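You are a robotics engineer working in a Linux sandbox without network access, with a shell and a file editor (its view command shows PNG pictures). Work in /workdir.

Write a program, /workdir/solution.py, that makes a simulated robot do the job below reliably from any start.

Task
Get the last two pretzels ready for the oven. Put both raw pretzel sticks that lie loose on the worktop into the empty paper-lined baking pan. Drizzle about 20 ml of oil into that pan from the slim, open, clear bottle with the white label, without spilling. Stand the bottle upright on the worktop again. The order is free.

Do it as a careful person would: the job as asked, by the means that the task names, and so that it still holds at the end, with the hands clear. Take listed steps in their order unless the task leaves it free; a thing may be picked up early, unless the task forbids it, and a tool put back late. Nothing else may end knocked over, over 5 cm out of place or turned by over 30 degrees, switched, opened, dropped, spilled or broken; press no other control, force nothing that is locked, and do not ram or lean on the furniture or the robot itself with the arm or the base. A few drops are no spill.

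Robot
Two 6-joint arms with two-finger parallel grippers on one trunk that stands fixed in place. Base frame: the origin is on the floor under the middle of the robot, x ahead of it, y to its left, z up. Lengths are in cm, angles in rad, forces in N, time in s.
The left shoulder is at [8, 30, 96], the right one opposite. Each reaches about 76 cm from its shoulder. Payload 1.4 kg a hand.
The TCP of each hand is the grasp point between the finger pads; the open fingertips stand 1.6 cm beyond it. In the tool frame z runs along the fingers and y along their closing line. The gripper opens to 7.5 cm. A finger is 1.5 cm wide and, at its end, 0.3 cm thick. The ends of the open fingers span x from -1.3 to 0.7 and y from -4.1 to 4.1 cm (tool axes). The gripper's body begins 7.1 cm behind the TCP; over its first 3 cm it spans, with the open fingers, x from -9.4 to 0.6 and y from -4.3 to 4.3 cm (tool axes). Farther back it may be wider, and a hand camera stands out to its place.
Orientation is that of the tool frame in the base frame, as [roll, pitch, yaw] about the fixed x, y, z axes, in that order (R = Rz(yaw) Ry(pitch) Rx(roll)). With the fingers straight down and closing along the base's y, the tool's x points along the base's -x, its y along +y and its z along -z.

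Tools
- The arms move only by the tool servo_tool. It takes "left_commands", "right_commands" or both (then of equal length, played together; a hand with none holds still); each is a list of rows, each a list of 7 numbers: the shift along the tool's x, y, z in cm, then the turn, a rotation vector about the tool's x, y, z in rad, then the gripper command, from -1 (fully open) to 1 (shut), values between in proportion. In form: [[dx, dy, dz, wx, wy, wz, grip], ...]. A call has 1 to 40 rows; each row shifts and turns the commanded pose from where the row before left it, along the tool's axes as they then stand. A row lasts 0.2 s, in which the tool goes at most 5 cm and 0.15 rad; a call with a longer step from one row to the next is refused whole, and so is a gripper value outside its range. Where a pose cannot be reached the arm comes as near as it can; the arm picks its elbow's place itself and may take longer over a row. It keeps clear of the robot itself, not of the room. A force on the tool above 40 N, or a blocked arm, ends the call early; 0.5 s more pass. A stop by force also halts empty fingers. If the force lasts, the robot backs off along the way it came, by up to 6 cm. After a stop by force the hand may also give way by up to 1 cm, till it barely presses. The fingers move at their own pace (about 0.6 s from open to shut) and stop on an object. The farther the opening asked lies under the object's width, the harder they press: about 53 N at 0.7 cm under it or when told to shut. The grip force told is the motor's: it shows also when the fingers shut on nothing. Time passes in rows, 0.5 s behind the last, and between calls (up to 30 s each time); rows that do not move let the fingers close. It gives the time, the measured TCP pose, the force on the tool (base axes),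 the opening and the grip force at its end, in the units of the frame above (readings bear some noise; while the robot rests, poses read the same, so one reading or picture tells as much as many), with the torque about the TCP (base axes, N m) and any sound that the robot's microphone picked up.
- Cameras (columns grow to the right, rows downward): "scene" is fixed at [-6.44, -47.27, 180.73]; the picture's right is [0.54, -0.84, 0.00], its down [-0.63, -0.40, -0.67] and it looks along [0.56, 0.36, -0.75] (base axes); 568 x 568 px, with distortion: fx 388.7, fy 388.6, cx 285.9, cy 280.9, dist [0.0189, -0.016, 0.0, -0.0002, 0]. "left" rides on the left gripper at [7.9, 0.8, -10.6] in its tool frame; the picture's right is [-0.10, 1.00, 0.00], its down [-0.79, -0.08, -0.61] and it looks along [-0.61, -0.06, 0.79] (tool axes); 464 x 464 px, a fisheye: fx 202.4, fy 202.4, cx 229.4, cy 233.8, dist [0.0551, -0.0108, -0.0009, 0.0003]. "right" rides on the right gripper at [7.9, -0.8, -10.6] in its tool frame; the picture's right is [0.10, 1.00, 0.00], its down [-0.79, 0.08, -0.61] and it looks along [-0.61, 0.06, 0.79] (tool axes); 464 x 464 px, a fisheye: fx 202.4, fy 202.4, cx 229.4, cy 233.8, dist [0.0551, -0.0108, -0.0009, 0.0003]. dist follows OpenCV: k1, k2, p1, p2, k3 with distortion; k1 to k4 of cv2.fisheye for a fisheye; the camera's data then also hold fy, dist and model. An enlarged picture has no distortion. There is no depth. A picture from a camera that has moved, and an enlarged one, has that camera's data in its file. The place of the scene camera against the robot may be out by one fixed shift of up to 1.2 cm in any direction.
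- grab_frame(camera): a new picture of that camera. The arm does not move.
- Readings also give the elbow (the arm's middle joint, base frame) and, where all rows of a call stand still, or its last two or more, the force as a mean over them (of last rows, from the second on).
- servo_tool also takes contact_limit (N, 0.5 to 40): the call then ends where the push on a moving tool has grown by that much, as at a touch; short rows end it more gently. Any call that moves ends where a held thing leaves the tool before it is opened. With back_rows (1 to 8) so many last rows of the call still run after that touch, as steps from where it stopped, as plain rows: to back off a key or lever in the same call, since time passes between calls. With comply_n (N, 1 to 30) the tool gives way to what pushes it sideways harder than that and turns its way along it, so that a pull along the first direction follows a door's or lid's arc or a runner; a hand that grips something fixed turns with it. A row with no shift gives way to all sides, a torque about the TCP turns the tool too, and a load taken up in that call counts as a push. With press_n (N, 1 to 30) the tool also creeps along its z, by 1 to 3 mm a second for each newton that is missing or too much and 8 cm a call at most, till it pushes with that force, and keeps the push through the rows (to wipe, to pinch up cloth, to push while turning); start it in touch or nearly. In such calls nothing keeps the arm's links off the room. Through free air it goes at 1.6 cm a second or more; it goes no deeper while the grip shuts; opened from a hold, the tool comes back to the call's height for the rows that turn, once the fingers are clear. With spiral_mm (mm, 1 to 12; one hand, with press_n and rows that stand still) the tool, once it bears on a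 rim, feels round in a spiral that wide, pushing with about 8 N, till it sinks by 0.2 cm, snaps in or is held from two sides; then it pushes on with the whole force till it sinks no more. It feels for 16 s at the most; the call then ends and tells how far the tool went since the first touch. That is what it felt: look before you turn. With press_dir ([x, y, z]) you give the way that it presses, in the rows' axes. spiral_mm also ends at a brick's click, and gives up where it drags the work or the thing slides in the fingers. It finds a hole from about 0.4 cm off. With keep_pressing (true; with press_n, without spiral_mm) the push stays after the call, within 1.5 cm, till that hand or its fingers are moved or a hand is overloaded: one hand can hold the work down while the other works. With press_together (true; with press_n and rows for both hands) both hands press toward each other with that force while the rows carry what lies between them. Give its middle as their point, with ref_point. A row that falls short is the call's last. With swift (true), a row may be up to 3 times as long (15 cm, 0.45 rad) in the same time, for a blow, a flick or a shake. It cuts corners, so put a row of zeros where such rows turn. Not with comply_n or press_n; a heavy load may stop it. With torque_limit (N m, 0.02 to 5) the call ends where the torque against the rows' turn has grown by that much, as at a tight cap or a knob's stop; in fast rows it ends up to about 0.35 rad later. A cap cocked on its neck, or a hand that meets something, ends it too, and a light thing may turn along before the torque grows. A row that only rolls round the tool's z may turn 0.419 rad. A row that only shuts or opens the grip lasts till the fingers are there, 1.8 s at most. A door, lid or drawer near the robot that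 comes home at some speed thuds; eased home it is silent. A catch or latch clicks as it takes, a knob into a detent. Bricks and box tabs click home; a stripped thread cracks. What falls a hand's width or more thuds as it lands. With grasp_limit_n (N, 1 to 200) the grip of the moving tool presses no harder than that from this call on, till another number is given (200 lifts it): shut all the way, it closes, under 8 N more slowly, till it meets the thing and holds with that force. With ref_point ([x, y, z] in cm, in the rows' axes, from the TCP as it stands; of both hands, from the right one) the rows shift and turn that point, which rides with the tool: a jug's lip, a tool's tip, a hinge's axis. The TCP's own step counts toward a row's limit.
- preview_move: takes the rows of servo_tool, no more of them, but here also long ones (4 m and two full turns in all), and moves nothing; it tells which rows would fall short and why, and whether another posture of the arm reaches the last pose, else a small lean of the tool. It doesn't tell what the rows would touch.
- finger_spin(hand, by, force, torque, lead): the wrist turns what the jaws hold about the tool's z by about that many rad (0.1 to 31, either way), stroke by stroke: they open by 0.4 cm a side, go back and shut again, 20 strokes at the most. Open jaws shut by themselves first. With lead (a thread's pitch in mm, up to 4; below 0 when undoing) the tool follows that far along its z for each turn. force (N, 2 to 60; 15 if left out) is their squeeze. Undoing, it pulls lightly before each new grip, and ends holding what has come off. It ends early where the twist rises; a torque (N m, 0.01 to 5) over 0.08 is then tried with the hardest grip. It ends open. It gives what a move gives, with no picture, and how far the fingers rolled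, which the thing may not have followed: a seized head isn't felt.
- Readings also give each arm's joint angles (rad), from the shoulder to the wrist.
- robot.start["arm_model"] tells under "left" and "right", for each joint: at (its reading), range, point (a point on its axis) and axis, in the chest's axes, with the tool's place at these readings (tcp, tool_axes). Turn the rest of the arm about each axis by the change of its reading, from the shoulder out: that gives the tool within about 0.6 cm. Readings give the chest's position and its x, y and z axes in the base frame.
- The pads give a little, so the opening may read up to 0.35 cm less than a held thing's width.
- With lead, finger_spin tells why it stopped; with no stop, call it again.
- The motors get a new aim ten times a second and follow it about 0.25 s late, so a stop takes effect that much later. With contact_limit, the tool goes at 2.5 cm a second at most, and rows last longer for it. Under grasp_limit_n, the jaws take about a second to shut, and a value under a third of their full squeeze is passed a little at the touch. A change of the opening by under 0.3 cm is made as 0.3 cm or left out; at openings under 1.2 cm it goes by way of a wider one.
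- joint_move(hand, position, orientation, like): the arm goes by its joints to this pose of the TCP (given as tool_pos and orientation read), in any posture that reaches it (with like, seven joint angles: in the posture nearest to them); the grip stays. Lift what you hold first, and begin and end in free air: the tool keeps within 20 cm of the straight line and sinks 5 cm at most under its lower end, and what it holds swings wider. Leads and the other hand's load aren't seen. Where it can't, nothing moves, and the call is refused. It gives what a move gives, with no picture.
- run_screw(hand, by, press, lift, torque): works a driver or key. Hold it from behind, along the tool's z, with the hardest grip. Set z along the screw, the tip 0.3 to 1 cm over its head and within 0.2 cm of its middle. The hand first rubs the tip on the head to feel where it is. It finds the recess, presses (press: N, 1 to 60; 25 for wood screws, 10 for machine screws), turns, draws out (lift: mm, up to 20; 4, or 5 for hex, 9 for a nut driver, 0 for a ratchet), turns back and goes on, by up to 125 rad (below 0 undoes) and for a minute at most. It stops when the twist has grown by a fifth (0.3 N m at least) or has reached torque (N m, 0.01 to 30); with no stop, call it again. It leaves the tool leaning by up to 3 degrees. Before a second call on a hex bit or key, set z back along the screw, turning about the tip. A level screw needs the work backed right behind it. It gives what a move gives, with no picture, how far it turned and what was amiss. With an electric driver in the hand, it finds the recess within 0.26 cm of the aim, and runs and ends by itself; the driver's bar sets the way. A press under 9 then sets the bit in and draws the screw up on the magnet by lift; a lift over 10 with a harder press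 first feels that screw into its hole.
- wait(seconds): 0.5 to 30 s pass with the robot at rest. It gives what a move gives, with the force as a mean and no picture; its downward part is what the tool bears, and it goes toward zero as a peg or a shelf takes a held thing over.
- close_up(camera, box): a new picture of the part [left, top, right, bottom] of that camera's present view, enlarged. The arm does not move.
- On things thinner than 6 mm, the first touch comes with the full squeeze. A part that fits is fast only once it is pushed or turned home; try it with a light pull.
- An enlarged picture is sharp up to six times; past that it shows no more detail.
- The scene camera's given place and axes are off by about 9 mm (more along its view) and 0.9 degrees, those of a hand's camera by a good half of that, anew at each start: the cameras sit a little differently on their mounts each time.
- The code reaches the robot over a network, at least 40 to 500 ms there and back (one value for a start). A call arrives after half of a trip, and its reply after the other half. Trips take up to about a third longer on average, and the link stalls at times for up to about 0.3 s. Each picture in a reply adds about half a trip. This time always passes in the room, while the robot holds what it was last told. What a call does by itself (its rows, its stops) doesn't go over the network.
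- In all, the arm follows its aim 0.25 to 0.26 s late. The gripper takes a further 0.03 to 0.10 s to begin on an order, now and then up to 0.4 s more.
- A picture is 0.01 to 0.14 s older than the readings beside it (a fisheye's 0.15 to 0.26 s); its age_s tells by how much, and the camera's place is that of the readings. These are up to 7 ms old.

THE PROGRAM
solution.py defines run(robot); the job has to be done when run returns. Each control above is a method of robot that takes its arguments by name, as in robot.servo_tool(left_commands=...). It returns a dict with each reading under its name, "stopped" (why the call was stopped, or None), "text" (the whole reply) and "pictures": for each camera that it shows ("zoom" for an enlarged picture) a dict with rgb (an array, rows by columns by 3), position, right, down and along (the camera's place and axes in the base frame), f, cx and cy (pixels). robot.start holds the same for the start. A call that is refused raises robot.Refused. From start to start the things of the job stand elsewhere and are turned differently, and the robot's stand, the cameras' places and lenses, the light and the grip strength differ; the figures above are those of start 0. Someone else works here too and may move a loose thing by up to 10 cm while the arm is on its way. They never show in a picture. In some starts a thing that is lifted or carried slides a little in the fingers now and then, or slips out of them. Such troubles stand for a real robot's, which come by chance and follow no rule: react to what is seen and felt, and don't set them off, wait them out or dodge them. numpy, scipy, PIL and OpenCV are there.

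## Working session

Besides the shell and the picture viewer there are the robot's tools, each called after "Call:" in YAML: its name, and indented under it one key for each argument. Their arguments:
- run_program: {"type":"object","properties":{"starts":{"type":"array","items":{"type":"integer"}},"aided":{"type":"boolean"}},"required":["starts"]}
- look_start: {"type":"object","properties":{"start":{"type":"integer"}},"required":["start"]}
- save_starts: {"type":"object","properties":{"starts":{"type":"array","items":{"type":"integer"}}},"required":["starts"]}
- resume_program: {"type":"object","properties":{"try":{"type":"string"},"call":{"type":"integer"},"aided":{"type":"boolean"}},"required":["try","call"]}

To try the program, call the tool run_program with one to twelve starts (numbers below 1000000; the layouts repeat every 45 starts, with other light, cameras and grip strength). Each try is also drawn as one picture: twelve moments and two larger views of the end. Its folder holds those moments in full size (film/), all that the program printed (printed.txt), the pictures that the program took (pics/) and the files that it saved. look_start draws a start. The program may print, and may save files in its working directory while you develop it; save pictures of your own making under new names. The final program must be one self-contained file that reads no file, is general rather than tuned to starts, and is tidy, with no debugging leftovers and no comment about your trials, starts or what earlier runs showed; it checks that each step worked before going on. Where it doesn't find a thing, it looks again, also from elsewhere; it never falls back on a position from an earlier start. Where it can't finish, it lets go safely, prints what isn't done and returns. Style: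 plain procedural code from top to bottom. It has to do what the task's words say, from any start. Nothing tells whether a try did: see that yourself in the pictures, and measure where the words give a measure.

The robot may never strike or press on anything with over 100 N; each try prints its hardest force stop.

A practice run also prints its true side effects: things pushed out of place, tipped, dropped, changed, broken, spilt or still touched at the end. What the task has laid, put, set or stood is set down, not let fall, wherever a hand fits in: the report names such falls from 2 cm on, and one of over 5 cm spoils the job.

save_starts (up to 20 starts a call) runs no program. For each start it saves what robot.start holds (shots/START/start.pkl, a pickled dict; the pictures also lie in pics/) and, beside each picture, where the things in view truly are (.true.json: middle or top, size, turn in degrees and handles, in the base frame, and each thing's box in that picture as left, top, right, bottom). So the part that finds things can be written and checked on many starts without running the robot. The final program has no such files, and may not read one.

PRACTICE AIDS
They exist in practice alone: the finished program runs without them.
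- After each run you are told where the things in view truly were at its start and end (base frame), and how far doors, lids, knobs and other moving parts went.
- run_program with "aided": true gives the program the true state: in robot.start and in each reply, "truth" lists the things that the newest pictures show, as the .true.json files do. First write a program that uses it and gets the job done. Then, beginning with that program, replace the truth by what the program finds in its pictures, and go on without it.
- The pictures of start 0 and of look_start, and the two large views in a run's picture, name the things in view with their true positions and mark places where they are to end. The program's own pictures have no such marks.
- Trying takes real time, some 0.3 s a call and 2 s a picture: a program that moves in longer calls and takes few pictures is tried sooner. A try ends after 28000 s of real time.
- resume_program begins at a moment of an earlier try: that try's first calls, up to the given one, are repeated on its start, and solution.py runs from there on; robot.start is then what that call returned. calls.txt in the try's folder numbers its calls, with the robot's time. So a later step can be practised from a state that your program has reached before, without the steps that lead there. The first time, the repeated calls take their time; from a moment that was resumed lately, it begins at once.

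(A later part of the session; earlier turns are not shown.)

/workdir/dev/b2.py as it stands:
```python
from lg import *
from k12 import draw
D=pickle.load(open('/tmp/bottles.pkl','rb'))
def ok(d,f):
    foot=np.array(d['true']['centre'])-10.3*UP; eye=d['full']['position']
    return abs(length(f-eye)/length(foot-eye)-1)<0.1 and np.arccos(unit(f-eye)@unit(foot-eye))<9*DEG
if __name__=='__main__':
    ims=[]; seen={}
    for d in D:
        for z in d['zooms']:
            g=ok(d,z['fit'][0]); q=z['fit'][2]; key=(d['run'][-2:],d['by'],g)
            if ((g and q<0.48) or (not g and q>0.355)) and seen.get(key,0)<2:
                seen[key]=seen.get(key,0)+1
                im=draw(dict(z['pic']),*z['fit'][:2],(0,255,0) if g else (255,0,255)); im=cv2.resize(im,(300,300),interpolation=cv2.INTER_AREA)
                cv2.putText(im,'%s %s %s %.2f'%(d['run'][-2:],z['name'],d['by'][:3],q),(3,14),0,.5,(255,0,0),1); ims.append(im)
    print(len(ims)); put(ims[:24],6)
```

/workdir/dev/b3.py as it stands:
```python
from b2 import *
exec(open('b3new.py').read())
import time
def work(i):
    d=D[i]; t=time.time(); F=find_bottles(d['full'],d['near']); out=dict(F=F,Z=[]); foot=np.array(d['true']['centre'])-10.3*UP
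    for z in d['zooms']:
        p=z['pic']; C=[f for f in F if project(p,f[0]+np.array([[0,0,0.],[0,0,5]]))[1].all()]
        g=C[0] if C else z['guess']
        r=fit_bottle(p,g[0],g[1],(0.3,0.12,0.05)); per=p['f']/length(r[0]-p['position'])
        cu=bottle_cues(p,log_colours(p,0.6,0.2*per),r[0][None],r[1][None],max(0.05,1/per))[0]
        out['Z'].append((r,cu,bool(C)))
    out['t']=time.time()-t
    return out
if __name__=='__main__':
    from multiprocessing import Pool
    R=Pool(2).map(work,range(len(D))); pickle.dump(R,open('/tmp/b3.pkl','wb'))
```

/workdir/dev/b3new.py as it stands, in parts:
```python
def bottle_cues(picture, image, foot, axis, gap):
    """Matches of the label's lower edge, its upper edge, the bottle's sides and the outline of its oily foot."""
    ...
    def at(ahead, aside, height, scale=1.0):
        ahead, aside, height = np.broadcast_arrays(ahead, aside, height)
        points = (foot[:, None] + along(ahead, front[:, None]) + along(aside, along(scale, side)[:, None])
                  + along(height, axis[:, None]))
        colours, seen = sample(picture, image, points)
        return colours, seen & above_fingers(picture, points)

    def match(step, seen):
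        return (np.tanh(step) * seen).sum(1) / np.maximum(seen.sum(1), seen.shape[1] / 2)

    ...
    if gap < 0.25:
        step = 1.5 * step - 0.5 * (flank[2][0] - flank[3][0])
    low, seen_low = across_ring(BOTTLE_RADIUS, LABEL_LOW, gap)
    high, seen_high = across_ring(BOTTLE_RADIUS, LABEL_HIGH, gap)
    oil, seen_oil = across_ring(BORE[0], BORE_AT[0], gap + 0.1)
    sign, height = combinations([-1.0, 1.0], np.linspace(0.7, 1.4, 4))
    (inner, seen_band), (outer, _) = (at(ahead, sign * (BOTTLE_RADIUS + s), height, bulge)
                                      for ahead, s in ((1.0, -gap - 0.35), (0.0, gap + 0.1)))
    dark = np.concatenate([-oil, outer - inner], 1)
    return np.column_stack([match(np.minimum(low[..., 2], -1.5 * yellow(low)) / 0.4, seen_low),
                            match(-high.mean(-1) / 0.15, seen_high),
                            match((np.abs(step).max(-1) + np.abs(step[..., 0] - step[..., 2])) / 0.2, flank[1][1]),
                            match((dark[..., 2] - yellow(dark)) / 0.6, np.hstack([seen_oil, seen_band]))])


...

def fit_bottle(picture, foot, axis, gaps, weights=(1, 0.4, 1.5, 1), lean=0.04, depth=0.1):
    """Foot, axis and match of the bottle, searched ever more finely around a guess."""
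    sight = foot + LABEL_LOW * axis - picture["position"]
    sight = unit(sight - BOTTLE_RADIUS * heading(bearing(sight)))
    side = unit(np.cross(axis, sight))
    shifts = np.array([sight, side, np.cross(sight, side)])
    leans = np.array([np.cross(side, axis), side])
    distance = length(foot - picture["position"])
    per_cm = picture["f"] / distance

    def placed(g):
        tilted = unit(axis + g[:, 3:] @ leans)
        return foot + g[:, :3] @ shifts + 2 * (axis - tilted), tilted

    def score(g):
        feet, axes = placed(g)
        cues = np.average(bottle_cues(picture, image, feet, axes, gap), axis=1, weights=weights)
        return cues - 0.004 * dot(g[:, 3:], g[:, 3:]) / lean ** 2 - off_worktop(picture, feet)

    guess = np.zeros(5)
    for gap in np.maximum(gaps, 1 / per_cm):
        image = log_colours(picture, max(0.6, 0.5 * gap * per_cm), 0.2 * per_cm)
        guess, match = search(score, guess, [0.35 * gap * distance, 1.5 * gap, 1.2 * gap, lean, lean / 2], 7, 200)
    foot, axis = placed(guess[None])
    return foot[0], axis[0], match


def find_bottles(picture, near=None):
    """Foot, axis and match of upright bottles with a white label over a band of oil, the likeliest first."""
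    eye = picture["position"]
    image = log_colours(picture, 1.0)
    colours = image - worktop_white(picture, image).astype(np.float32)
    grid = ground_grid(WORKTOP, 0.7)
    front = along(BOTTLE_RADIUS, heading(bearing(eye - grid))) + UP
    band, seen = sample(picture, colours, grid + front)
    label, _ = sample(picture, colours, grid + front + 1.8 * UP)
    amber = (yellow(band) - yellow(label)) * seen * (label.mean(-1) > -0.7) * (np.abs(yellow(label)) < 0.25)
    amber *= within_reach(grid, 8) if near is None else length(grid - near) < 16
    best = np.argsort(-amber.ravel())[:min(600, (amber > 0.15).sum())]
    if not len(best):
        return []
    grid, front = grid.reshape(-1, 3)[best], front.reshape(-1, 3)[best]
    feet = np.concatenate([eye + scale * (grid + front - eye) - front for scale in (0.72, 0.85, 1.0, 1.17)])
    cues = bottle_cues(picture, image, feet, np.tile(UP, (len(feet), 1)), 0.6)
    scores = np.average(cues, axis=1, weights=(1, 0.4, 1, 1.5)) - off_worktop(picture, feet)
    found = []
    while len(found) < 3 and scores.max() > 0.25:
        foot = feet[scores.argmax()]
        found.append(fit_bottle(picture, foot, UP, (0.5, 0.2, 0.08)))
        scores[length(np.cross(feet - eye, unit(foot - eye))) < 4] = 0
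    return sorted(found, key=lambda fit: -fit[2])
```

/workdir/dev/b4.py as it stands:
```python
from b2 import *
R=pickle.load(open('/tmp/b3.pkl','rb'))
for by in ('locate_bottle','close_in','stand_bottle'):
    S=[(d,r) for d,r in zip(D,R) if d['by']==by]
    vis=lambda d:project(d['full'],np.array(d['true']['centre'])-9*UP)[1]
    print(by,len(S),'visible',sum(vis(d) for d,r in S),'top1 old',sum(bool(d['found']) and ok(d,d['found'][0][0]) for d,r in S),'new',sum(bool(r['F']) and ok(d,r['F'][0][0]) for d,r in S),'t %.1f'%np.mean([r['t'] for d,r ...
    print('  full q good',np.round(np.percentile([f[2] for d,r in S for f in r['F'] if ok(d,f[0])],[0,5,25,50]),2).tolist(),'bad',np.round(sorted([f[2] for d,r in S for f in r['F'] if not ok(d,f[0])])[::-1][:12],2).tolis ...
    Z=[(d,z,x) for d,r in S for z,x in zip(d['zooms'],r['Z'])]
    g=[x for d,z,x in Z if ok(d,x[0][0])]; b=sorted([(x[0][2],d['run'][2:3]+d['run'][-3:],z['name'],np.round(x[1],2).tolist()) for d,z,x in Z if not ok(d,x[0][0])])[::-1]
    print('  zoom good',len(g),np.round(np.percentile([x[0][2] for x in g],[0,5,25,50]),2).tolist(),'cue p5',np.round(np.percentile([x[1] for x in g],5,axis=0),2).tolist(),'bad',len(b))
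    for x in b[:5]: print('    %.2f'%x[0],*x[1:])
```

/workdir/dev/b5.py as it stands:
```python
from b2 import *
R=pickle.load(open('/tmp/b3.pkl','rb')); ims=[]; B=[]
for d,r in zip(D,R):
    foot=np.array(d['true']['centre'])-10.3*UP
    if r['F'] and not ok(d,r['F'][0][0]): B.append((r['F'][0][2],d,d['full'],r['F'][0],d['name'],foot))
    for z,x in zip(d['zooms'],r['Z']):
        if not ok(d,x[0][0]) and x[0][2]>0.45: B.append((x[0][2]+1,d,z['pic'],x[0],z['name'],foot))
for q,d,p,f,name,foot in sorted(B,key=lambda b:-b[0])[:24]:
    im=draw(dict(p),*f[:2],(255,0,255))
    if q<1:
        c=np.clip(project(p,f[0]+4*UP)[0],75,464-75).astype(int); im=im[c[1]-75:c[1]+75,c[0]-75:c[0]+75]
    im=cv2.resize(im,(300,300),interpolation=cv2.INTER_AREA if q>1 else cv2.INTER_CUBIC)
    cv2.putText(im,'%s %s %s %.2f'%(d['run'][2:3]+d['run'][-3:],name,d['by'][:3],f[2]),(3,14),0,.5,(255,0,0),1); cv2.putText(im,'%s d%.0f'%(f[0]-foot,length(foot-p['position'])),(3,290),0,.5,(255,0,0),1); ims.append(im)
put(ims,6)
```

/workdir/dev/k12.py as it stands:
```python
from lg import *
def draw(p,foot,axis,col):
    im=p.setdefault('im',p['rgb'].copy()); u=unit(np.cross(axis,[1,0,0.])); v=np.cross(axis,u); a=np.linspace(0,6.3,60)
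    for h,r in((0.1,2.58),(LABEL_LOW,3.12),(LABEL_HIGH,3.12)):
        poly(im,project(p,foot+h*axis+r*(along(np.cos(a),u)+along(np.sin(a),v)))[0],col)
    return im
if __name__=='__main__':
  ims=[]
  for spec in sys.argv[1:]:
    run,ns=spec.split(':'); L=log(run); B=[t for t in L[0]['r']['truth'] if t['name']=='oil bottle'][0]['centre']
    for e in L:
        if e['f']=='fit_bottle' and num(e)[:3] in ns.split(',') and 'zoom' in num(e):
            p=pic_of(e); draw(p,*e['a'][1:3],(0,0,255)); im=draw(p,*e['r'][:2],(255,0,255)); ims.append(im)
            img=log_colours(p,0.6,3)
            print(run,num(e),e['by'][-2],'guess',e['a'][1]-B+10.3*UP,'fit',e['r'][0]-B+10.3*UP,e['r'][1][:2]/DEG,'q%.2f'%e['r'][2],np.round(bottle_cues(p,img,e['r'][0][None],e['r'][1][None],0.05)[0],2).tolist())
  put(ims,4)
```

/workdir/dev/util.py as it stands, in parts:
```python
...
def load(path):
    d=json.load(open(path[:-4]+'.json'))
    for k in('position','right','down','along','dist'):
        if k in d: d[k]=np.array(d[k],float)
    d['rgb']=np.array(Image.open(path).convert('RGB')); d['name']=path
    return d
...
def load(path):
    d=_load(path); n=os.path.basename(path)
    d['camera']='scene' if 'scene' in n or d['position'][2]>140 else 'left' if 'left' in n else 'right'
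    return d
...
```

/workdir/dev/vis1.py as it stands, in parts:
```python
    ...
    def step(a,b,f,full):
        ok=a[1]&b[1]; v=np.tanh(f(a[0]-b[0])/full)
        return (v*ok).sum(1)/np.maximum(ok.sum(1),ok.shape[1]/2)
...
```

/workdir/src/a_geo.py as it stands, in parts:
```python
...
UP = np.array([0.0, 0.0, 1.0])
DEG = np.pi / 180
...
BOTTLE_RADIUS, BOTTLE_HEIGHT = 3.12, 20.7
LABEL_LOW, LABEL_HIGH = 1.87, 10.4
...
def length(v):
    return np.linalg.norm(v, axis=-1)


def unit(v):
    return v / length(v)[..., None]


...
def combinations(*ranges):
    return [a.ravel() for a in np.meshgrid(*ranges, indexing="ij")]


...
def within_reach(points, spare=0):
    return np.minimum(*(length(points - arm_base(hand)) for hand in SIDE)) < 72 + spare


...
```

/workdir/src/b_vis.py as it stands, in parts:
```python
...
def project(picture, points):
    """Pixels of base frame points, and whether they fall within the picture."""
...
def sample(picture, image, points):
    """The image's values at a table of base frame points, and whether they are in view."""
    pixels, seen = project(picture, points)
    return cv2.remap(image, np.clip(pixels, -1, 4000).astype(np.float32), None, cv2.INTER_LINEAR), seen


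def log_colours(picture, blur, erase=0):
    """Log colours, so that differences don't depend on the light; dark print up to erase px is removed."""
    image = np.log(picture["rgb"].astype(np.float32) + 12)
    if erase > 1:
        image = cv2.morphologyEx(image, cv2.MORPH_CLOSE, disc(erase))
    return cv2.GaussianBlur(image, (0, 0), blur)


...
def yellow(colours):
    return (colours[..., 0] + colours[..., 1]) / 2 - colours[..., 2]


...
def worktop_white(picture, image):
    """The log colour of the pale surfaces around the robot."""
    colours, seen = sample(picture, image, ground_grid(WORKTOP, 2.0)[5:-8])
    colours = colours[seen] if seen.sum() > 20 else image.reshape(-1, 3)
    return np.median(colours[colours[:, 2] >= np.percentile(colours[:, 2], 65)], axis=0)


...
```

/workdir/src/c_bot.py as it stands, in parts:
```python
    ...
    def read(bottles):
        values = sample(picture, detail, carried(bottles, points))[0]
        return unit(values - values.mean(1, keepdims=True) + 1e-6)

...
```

View /tmp/m.png

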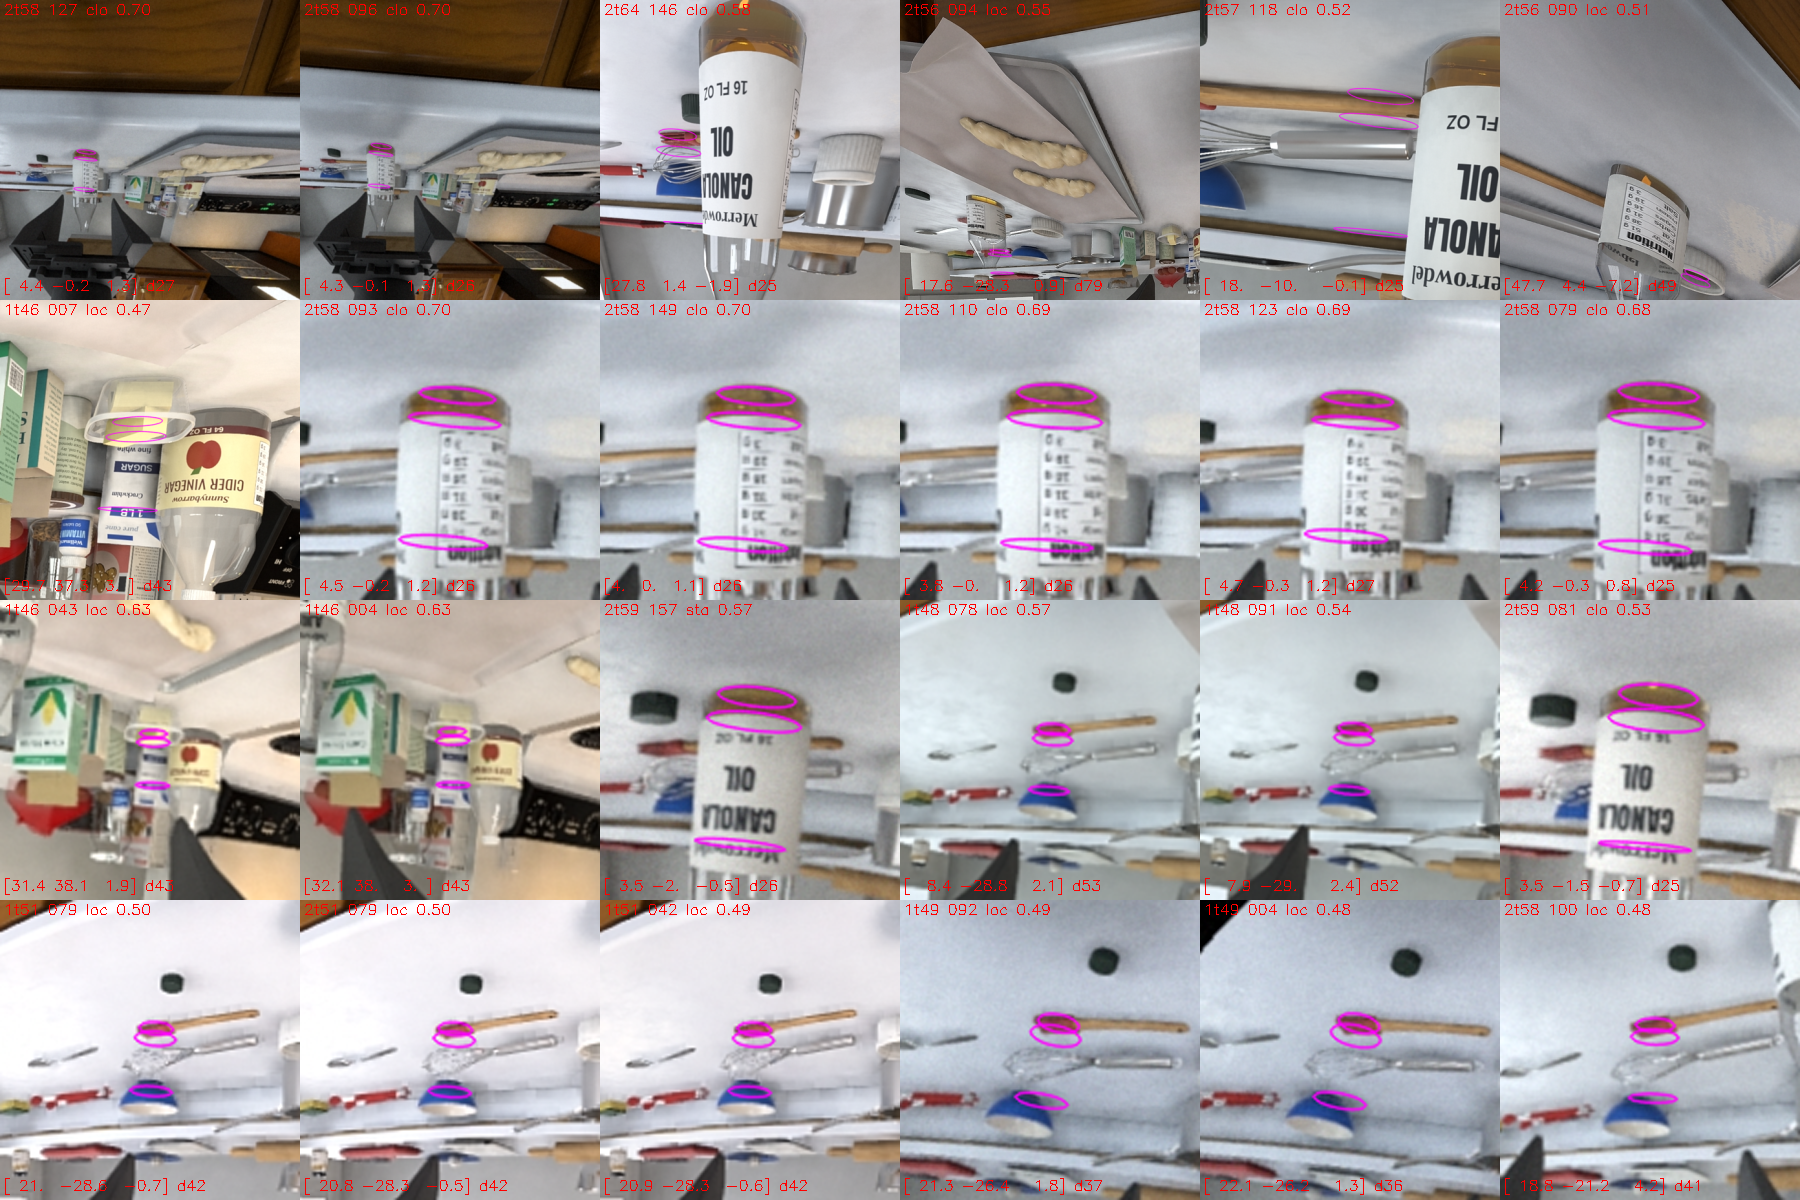

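```bash
cd /workdir/dev; python3 - <<'E'
s=open('b3new.py').read()
s=s.replace("match(np.minimum(low[..., 2], -1.5 * yellow(low)) / 0.4, seen_low)","match(np.minimum(low[..., 2], -1.7 * amber(low)) / 0.4, seen_low)")
s=s.replace("match((dark[..., 2] - yellow(dark)) / 0.6,","match(np.minimum(dark[..., 2], -2.5 * amber(dark)) / 0.35,")
s=s.replace("0.2 * per_cm)","ERASE * per_cm)")
s=s.replace("amber = (yellow(band) - yellow(label))","oily = (amber(band) - amber(label))").replace("amber *= within","oily *= within").replace("np.argsort(-amber.ravel())[:min(600, (amber > 0.15).sum())]","np.argsort(-oily.ravel())[:min(600, (oily > 0.13).sum())]")
s="ERASE=float(os.environ.get('ERASE',0.2))\ndef amber(c): return c[...,1]-c[...,2]\n"+s
open('b3new.py','w').write(s)
s=open('b4.py').read()
s=s.replace("'t %.1f'%","'any',sum(any(ok(d,f[0]) for f in r['F']) for d,r in S),'t %.1f'%").replace("b[:5]","b[:4]")
open('b4.py','w').write(s)
E
export OMP_NUM_THREADS=1; ERASE=0.2 python3 b3.py && python3 b4.py; ERASE=0.4 python3 b3.py && python3 b4.py
```

```text
locate_bottle 115 visible 111 top1 old 99 new 90 any 95 t 1.2
  full q good [0.36, 0.43, 0.53, 0.57] bad [0.62, 0.62, 0.59, 0.59, 0.58, 0.58, 0.57, 0.57, 0.57, 0.56, 0.55, 0.55]
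  zoom good 106 [0.41, 0.47, 0.56, 0.62] cue p5 [0.27, 0.78, 0.48, 0.35] bad 39
    0.50 2t56 090 [0.44, 0.0, 0.58, 0.71]
    0.45 1t46 007 [0.0, 0.52, 0.69, 0.63]
    0.44 2t56 094 [0.16, 0.98, 0.55, 0.33]
    0.43 2t58 089 [0.01, 0.92, 0.82, 0.07]
close_in 82 visible 82 top1 old 63 new 74 any 74 t 1.1
  full q good [0.43, 0.53, 0.6, 0.66] bad [0.7, 0.68, 0.68, 0.68, 0.68, 0.67, 0.67, 0.67, 0.67, 0.67, 0.62, 0.62]
  zoom good 100 [0.44, 0.51, 0.56, 0.61] cue p5 [0.49, 0.0, 0.44, 0.6] bad 3
    0.69 2t58 127 [0.8, 0.51, 0.49, 0.96]
    0.69 2t58 096 [0.78, 0.46, 0.53, 0.95]
    0.36 2t57 118 [0.44, 0.43, 0.46, 0.15]
stand_bottle 21 visible 21 top1 old 17 new 20 any 20 t 1.0
  full q good [0.56, 0.57, 0.63, 0.68] bad [0.54, 0.51, 0.46, 0.46, 0.45, 0.43, 0.41, 0.39, 0.38, 0.37, 0.35, 0.35]
  zoom good 23 [0.54, 0.58, 0.61, 0.65] cue p5 [0.54, 0.0, 0.47, 0.64] bad 0
locate_bottle 115 visible 111 top1 old 99 new 90 any 95 t 1.2
  full q good [0.36, 0.43, 0.53, 0.57] bad [0.62, 0.62, 0.59, 0.59, 0.58, 0.58, 0.57, 0.57, 0.57, 0.56, 0.55, 0.55]
  zoom good 106 [0.35, 0.43, 0.51, 0.58] cue p5 [0.28, 0.77, 0.44, 0.32] bad 39
    0.50 2t56 090 [0.44, 0.0, 0.58, 0.71]
    0.44 2t56 094 [0.16, 0.98, 0.55, 0.33]
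    0.43 2t58 089 [0.01, 0.92, 0.83, 0.07]
    0.42 1t46 007 [-0.01, 0.52, 0.6, 0.65]
close_in 82 visible 82 top1 old 63 new 75 any 76 t 1.1
  full q good [0.42, 0.51, 0.57, 0.63] bad [0.7, 0.68, 0.68, 0.68, 0.67, 0.67, 0.66, 0.65, 0.65, 0.65, 0.61, 0.59]
  zoom good 100 [0.47, 0.5, 0.55, 0.58] cue p5 [0.47, 0.0, 0.43, 0.6] bad 3
    0.69 2t58 127 [0.8, 0.51, 0.49, 0.96]
    0.69 2t58 096 [0.78, 0.46, 0.53, 0.95]
    0.34 2t57 118 [0.45, 0.42, 0.45, 0.15]
stand_bottle 21 visible 21 top1 old 17 new 20 any 20 t 1.0
  full q good [0.53, 0.54, 0.59, 0.65] bad [0.52, 0.51, 0.47, 0.46, 0.41, 0.41, 0.4, 0.39, 0.38, 0.38, 0.35, 0.34]
  zoom good 23 [0.52, 0.53, 0.57, 0.61] cue p5 [0.53, 0.0, 0.42, 0.64] bad 0
```

```bash
cd /workdir/dev; cat > b6.py <<'E'
from b2 import *
R=pickle.load(open('/tmp/b3.pkl','rb')); ims=[]; seen={}
for d,r in zip(D,R):
    foot=np.array(d['true']['centre'])-10.3*UP; p=d['full']
    if d['by']=='locate_bottle' and not any(ok(d,f[0]) for f in r['F']):
        px,v=project(p,foot+3*UP); ang=np.arccos(unit(foot-p['position'])@p['along'])/DEG
        im=p['rgb']; c=np.clip(px,60,464-60).astype(int)
        for f in r['F']: im=draw(dict(p,rgb=im),*f[:2],(255,0,255))
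        im=cv2.resize(im[c[1]-60:c[1]+60,c[0]-60:c[0]+60],(300,300),interpolation=cv2.INTER_CUBIC)
        cv2.putText(im,'%s %s %s a%.0f d%.0f'%(d['run'][2:3]+d['run'][-3:],d['name'],p['camera'][0],ang,length(foot-p['position'])),(3,14),0,.5,(255,0,0),1); ims.append(im)
put(ims[:24],6)
E
python3 b6.py
```

```text
(no output)
```

View /tmp/m.png

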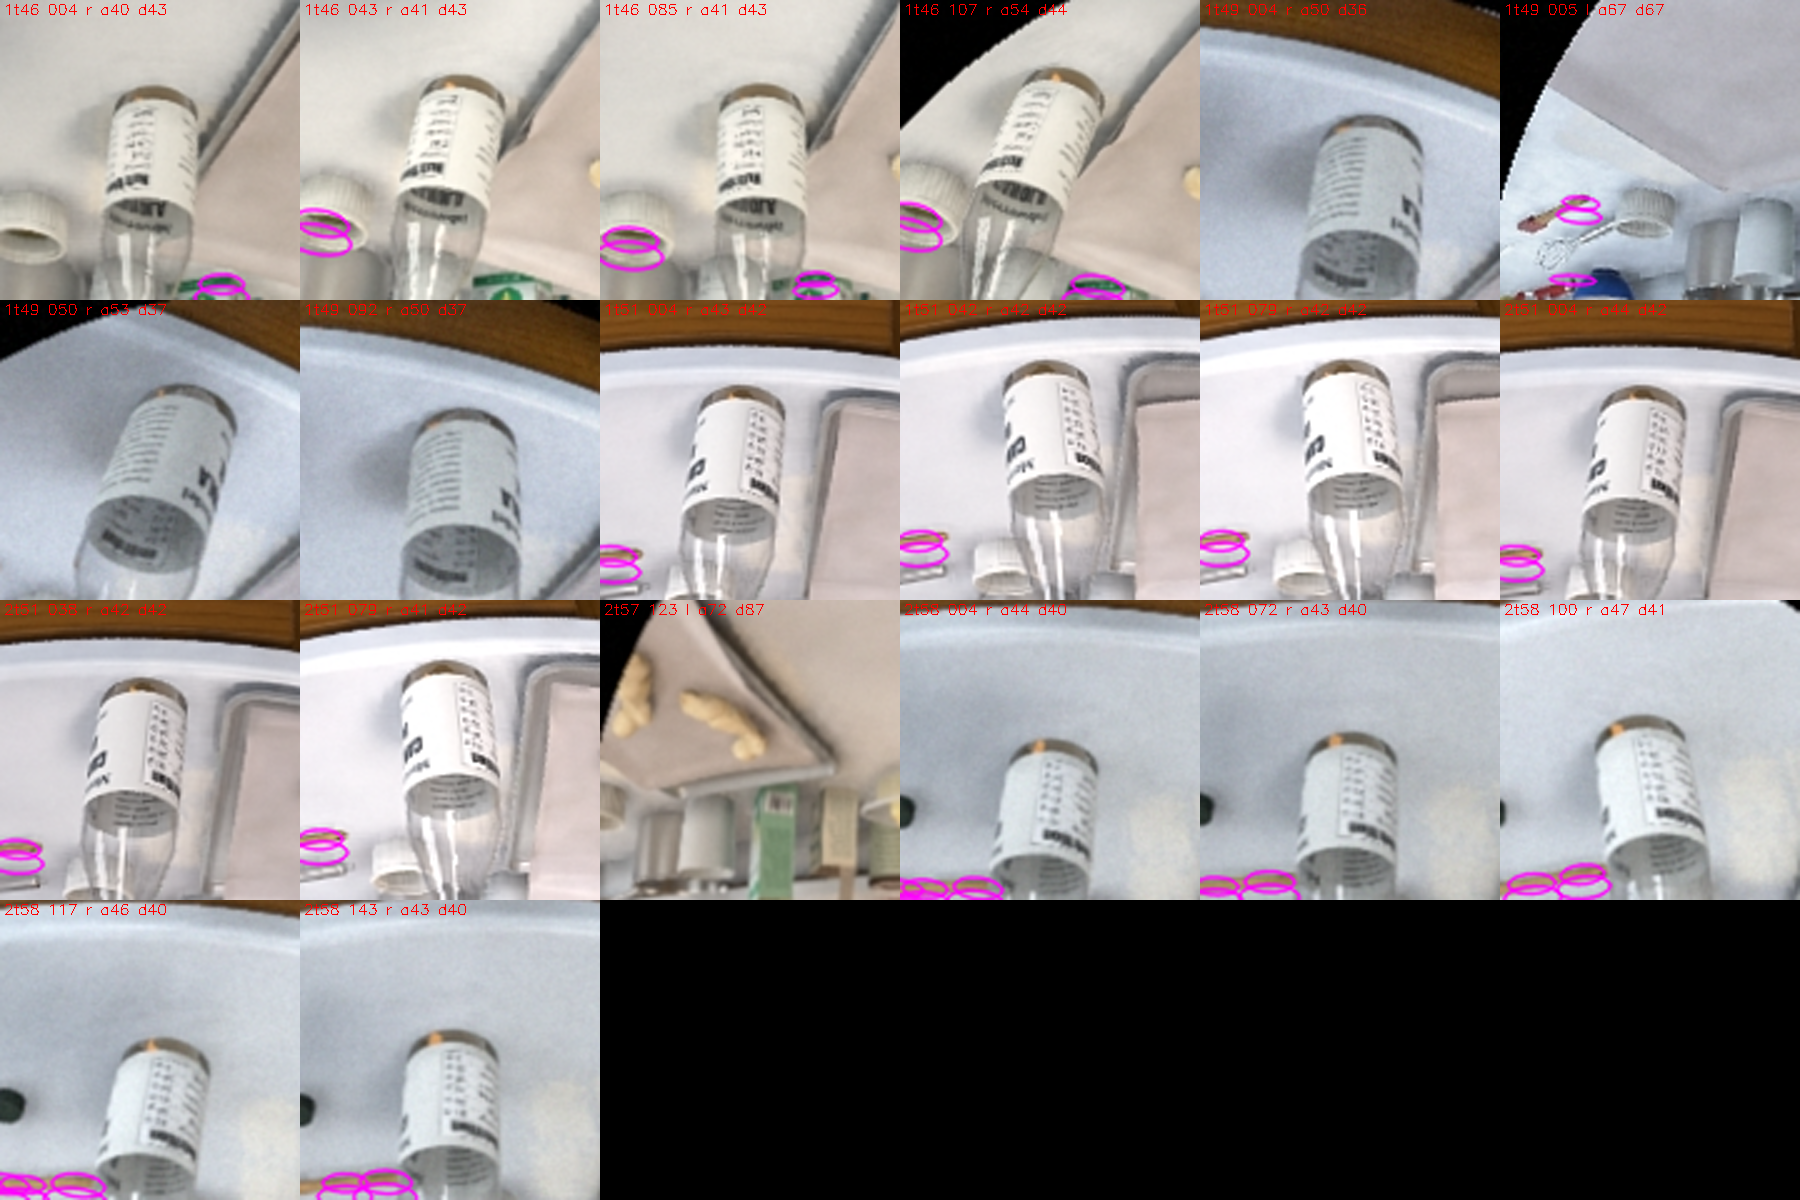

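```bash
cd /workdir/dev; python3 - <<'E'
s=open('b3new.py').read()
s=s.replace("match(np.minimum(low[..., 2], -1.7 * amber(low)) / 0.4, seen_low)","match(oily(low) / 0.4, seen_low)")
s=s.replace("match(np.minimum(dark[..., 2], -2.5 * amber(dark)) / 0.35,","match(oily(dark) / 0.35,")
s=s.replace("def amber(c): return c[...,1]-c[...,2]\n",'''K=float(os.environ.get('K',4)); C=float(os.environ.get('C',0))
def oily(step):
    """How much a step in log colour looks like one from a pale surface to oil: darker, and more so in blue."""
    return np.minimum(step[..., 2], K * (step[..., 2] - step[..., 1]))
def blend(cues,weights): return np.average(cues + C * cues * (1 - cues), axis=1, weights=weights)
''')
a=s.index("    band, seen = sample(picture, colours"); b=s.index("    if not len(best)")
s=s[:a]+'''    (ground, _), (band, seen), (label, _) = (sample(picture, colours, grid + front + h * UP) for h in (-2.5, 0, 1.8))
    likely = np.minimum(oily(label - band), (ground - band)[..., 2] + 0.1)
    likely *= seen * (label.mean(-1) > -0.7) * (np.abs(yellow(label)) < 0.25)
    likely *= within_reach(grid, 8) if near is None else length(grid - near) < 16
    best = np.argsort(-likely.ravel())[:min(900, (likely > 0.15).sum())]
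'''+s[b:]
s=s.replace("np.average(bottle_cues(picture, image, feet, axes, gap), axis=1, weights=weights)","blend(bottle_cues(picture, image, feet, axes, gap), weights)")
s=s.replace("np.average(cues, axis=1, weights=(1, 0.4, 1, 1.5))","blend(cues, (1, 1, 1, 1.3))")
open('b3new.py','w').write(s)
E
export OMP_NUM_THREADS=1; K=4 C=0 python3 b3.py && python3 b4.py;  K=4 C=0.7 python3 b3.py && python3 b4.py
```

```text
locate_bottle 115 visible 111 top1 old 99 new 103 any 109 t 1.4
  full q good [0.3, 0.54, 0.6, 0.67] bad [0.66, 0.66, 0.66, 0.66, 0.65, 0.65, 0.65, 0.65, 0.64, 0.63, 0.63, 0.62]
  zoom good 108 [0.42, 0.52, 0.64, 0.68] cue p5 [0.44, 0.75, 0.49, 0.4] bad 37
    0.68 1t49 011 [0.6, 0.05, 0.93, 0.69]
    0.67 1t49 012 [0.58, 0.07, 0.93, 0.66]
    0.61 2t56 094 [0.53, 0.07, 0.89, 0.68]
    0.61 2t56 093 [0.43, 0.03, 0.88, 0.66]
close_in 82 visible 82 top1 old 63 new 76 any 77 t 1.2
  full q good [0.55, 0.58, 0.64, 0.72] bad [0.73, 0.7, 0.7, 0.7, 0.68, 0.68, 0.66, 0.65, 0.64, 0.64, 0.6, 0.6]
  zoom good 100 [0.51, 0.54, 0.61, 0.65] cue p5 [0.68, 0.0, 0.42, 0.67] bad 3
    0.73 2t58 096 [0.91, 0.46, 0.53, 0.96]
    0.73 2t58 127 [0.93, 0.5, 0.49, 0.96]
    0.50 2t57 118 [0.54, 0.96, 0.4, 0.41]
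stand_bottle 21 visible 21 top1 old 17 new 21 any 21 t 1.2
  full q good [0.63, 0.64, 0.69, 0.75] bad [0.62, 0.56, 0.51, 0.49, 0.43, 0.43, 0.42, 0.41, 0.41, 0.41, 0.4, 0.38]
  zoom good 23 [0.56, 0.62, 0.66, 0.71] cue p5 [0.71, 0.0, 0.49, 0.68] bad 0
locate_bottle 115 visible 111 top1 old 99 new 102 any 107 t 1.6
  full q good [0.42, 0.62, 0.76, 0.81] bad [0.82, 0.81, 0.8, 0.8, 0.8, 0.8, 0.79, 0.79, 0.79, 0.78, 0.78, 0.78]
  zoom good 108 [0.5, 0.68, 0.78, 0.82] cue p5 [0.44, 0.74, 0.48, 0.4] bad 37
    0.79 1t49 011 [0.59, 0.07, 0.92, 0.68]
    0.78 1t49 012 [0.57, 0.09, 0.92, 0.65]
    0.71 2t56 090 [0.62, 0.0, 0.61, 0.77]
    0.56 1t49 053 [0.59, 0.21, 0.29, 0.56]
close_in 82 visible 82 top1 old 63 new 75 any 75 t 1.4
  full q good [0.68, 0.72, 0.78, 0.82] bad [0.84, 0.83, 0.82, 0.81, 0.81, 0.81, 0.8, 0.8, 0.79, 0.77, 0.77, 0.75]
  zoom good 98 [0.65, 0.71, 0.75, 0.77] cue p5 [0.67, 0.0, 0.48, 0.63] bad 5
    0.83 2t58 096 [0.9, 0.46, 0.53, 0.96]
    0.83 2t58 127 [0.92, 0.51, 0.49, 0.97]
    0.66 2t57 118 [0.54, 0.94, 0.41, 0.42]
    0.33 1t64 110 [0.0, 0.27, 0.59, 0.0]
stand_bottle 21 visible 21 top1 old 17 new 21 any 21 t 1.3
  full q good [0.77, 0.78, 0.83, 0.87] bad [0.74, 0.69, 0.68, 0.65, 0.65, 0.62, 0.62, 0.59, 0.57, 0.54, 0.54, 0.54]
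  zoom good 23 [0.71, 0.77, 0.79, 0.81] cue p5 [0.71, 0.0, 0.42, 0.68] bad 0
```

```bash
cd /workdir/dev; export OMP_NUM_THREADS=1; K=4 C=0 python3 b3.py; python3 b5.py
```

```text
(no output)
```

View /tmp/m.png

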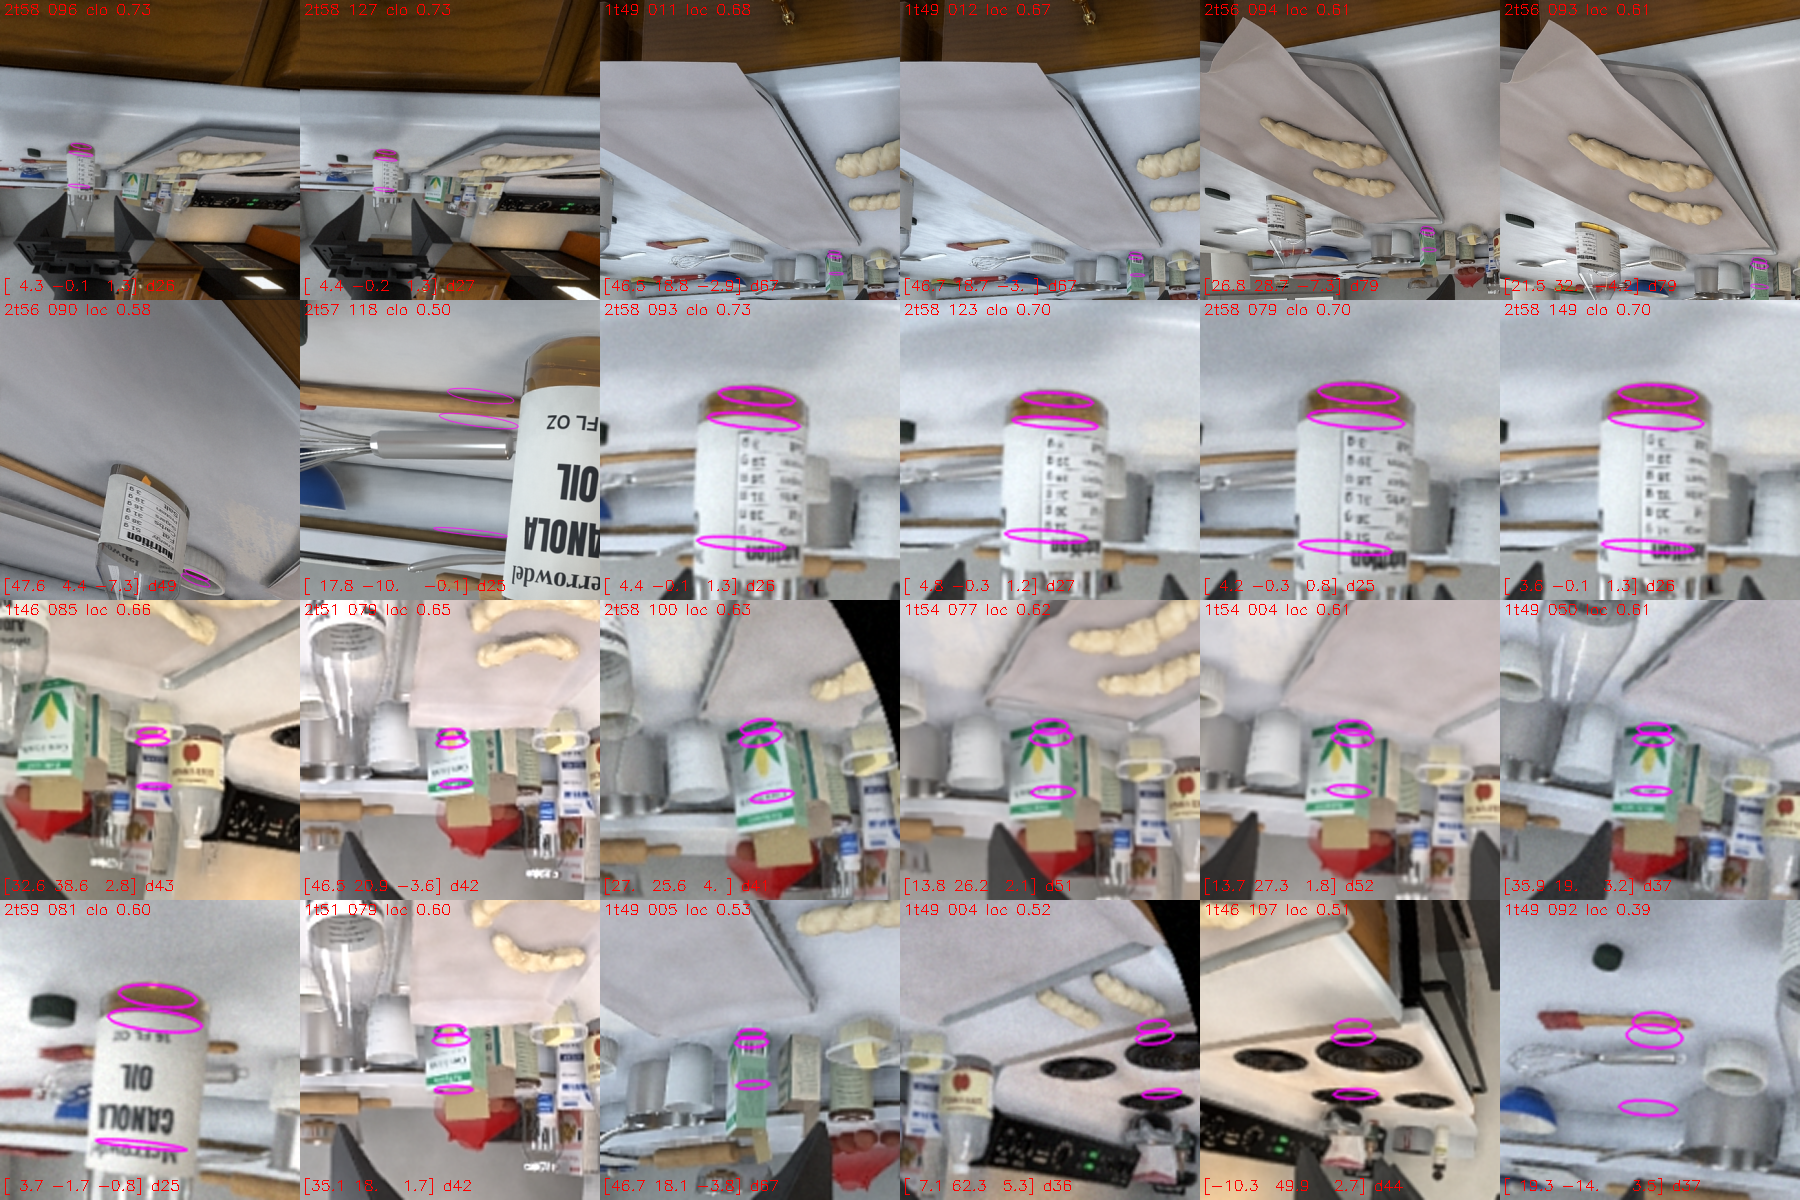

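```bash
cd /workdir/dev; python3 - <<'E'
s=open('b3new.py').read()
s=s.replace("np.minimum(step[..., 2], K * (step[..., 2] - step[..., 1]))","np.minimum(step[..., 2], K * (step[..., 2] - step[..., :2].max(-1)))")
s=s.replace("    dark = np.concatenate","""    around, height = combinations(np.linspace(-0.9, 0.9, 5), np.linspace(LABEL_LOW + 0.8, LABEL_HIGH - 0.8, 6))
    face, seen_face = at(BOTTLE_RADIUS * np.cos(around), BOTTLE_RADIUS * np.sin(around), height)
    stain = np.ptp(face, axis=-1) / 0.3 + np.maximum(0, -0.7 - face.mean(-1)) / 0.5
    dark = np.concatenate""")
s=s.replace("np.hstack([seen_oil, seen_band]))])","np.hstack([seen_oil, seen_band])),\n                            match(-stain ** 2, seen_face)])")
s=s.replace("return np.average(cues + C * cues * (1 - cues), axis=1, weights=weights)","return np.average(cues[:,:4], axis=1, weights=weights)+C*cues[:,4]")
s=s.replace("""        image = log_colours(picture, max(0.6, 0.5 * gap * per_cm), ERASE * per_cm)
""","""        image = log_colours(picture, max(0.6, 0.5 * gap * per_cm), ERASE * per_cm) - white
""").replace("    guess = np.zeros(5)\n","    guess, white = np.zeros(5), label_white(picture)\n")
s=s.replace("cues = bottle_cues(picture, image, feet, np.tile","cues = bottle_cues(picture, colours, feet, np.tile").replace("weights=(1, 0.4, 1.5, 1)","weights=(1, 0.7, 1.5, 1)")
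s=s.replace("def blend","def label_white(picture):\n    return worktop_white(picture, log_colours(picture, 1.0)).astype(np.float32)\ndef blend")
open('b3new.py','w').write(s)
s=open('b3.py').read().replace("log_colours(p,0.6,0.2*per),","log_colours(p,0.6,0.2*per)-label_white(p),"); open('b3.py','w').write(s)
E
export OMP_NUM_THREADS=1; K=4 C=0.4 python3 b3.py && python3 b4.py
```

```text
locate_bottle 115 visible 111 top1 old 99 new 108 any 110 t 2.7
  full q good [0.28, 0.36, 0.61, 0.66] bad [0.62, 0.62, 0.52, 0.5, 0.49, 0.49, 0.49, 0.48, 0.47, 0.47, 0.47, 0.47]
  zoom good 108 [0.44, 0.56, 0.64, 0.69] cue p5 [0.42, 0.79, 0.49, 0.42, -0.1] bad 37
    0.43 1t49 053 [0.6, 0.62, 0.27, 0.62, -0.02]
    0.39 2t56 094 [-0.15, 1.0, 0.81, 0.07, -0.11]
    0.38 2t57 046 [0.67, 0.87, 0.19, 0.27, -0.0]
    0.35 1t46 007 [-0.01, 0.56, 0.71, 0.62, -0.23]
close_in 82 visible 82 top1 old 63 new 74 any 75 t 2.4
  full q good [0.37, 0.52, 0.59, 0.69] bad [0.75, 0.71, 0.69, 0.69, 0.69, 0.68, 0.68, 0.67, 0.67, 0.66, 0.65, 0.63]
  zoom good 100 [0.47, 0.52, 0.56, 0.59] cue p5 [0.69, 0.0, 0.41, 0.68, -0.06] bad 3
    0.71 2t58 127 [0.93, 0.51, 0.49, 0.96, -0.0]
    0.71 2t58 096 [0.92, 0.47, 0.53, 0.96, -0.0]
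    0.50 2t57 118 [0.54, 0.96, 0.4, 0.41, -0.06]
stand_bottle 21 visible 21 top1 old 17 new 20 any 20 t 2.2
  full q good [0.6, 0.62, 0.69, 0.73] bad [0.62, 0.58, 0.54, 0.53, 0.47, 0.45, 0.43, 0.43, 0.36, 0.34, 0.31, 0.31]
  zoom good 23 [0.57, 0.61, 0.63, 0.69] cue p5 [0.73, 0.0, 0.48, 0.69, -0.04] bad 0
```

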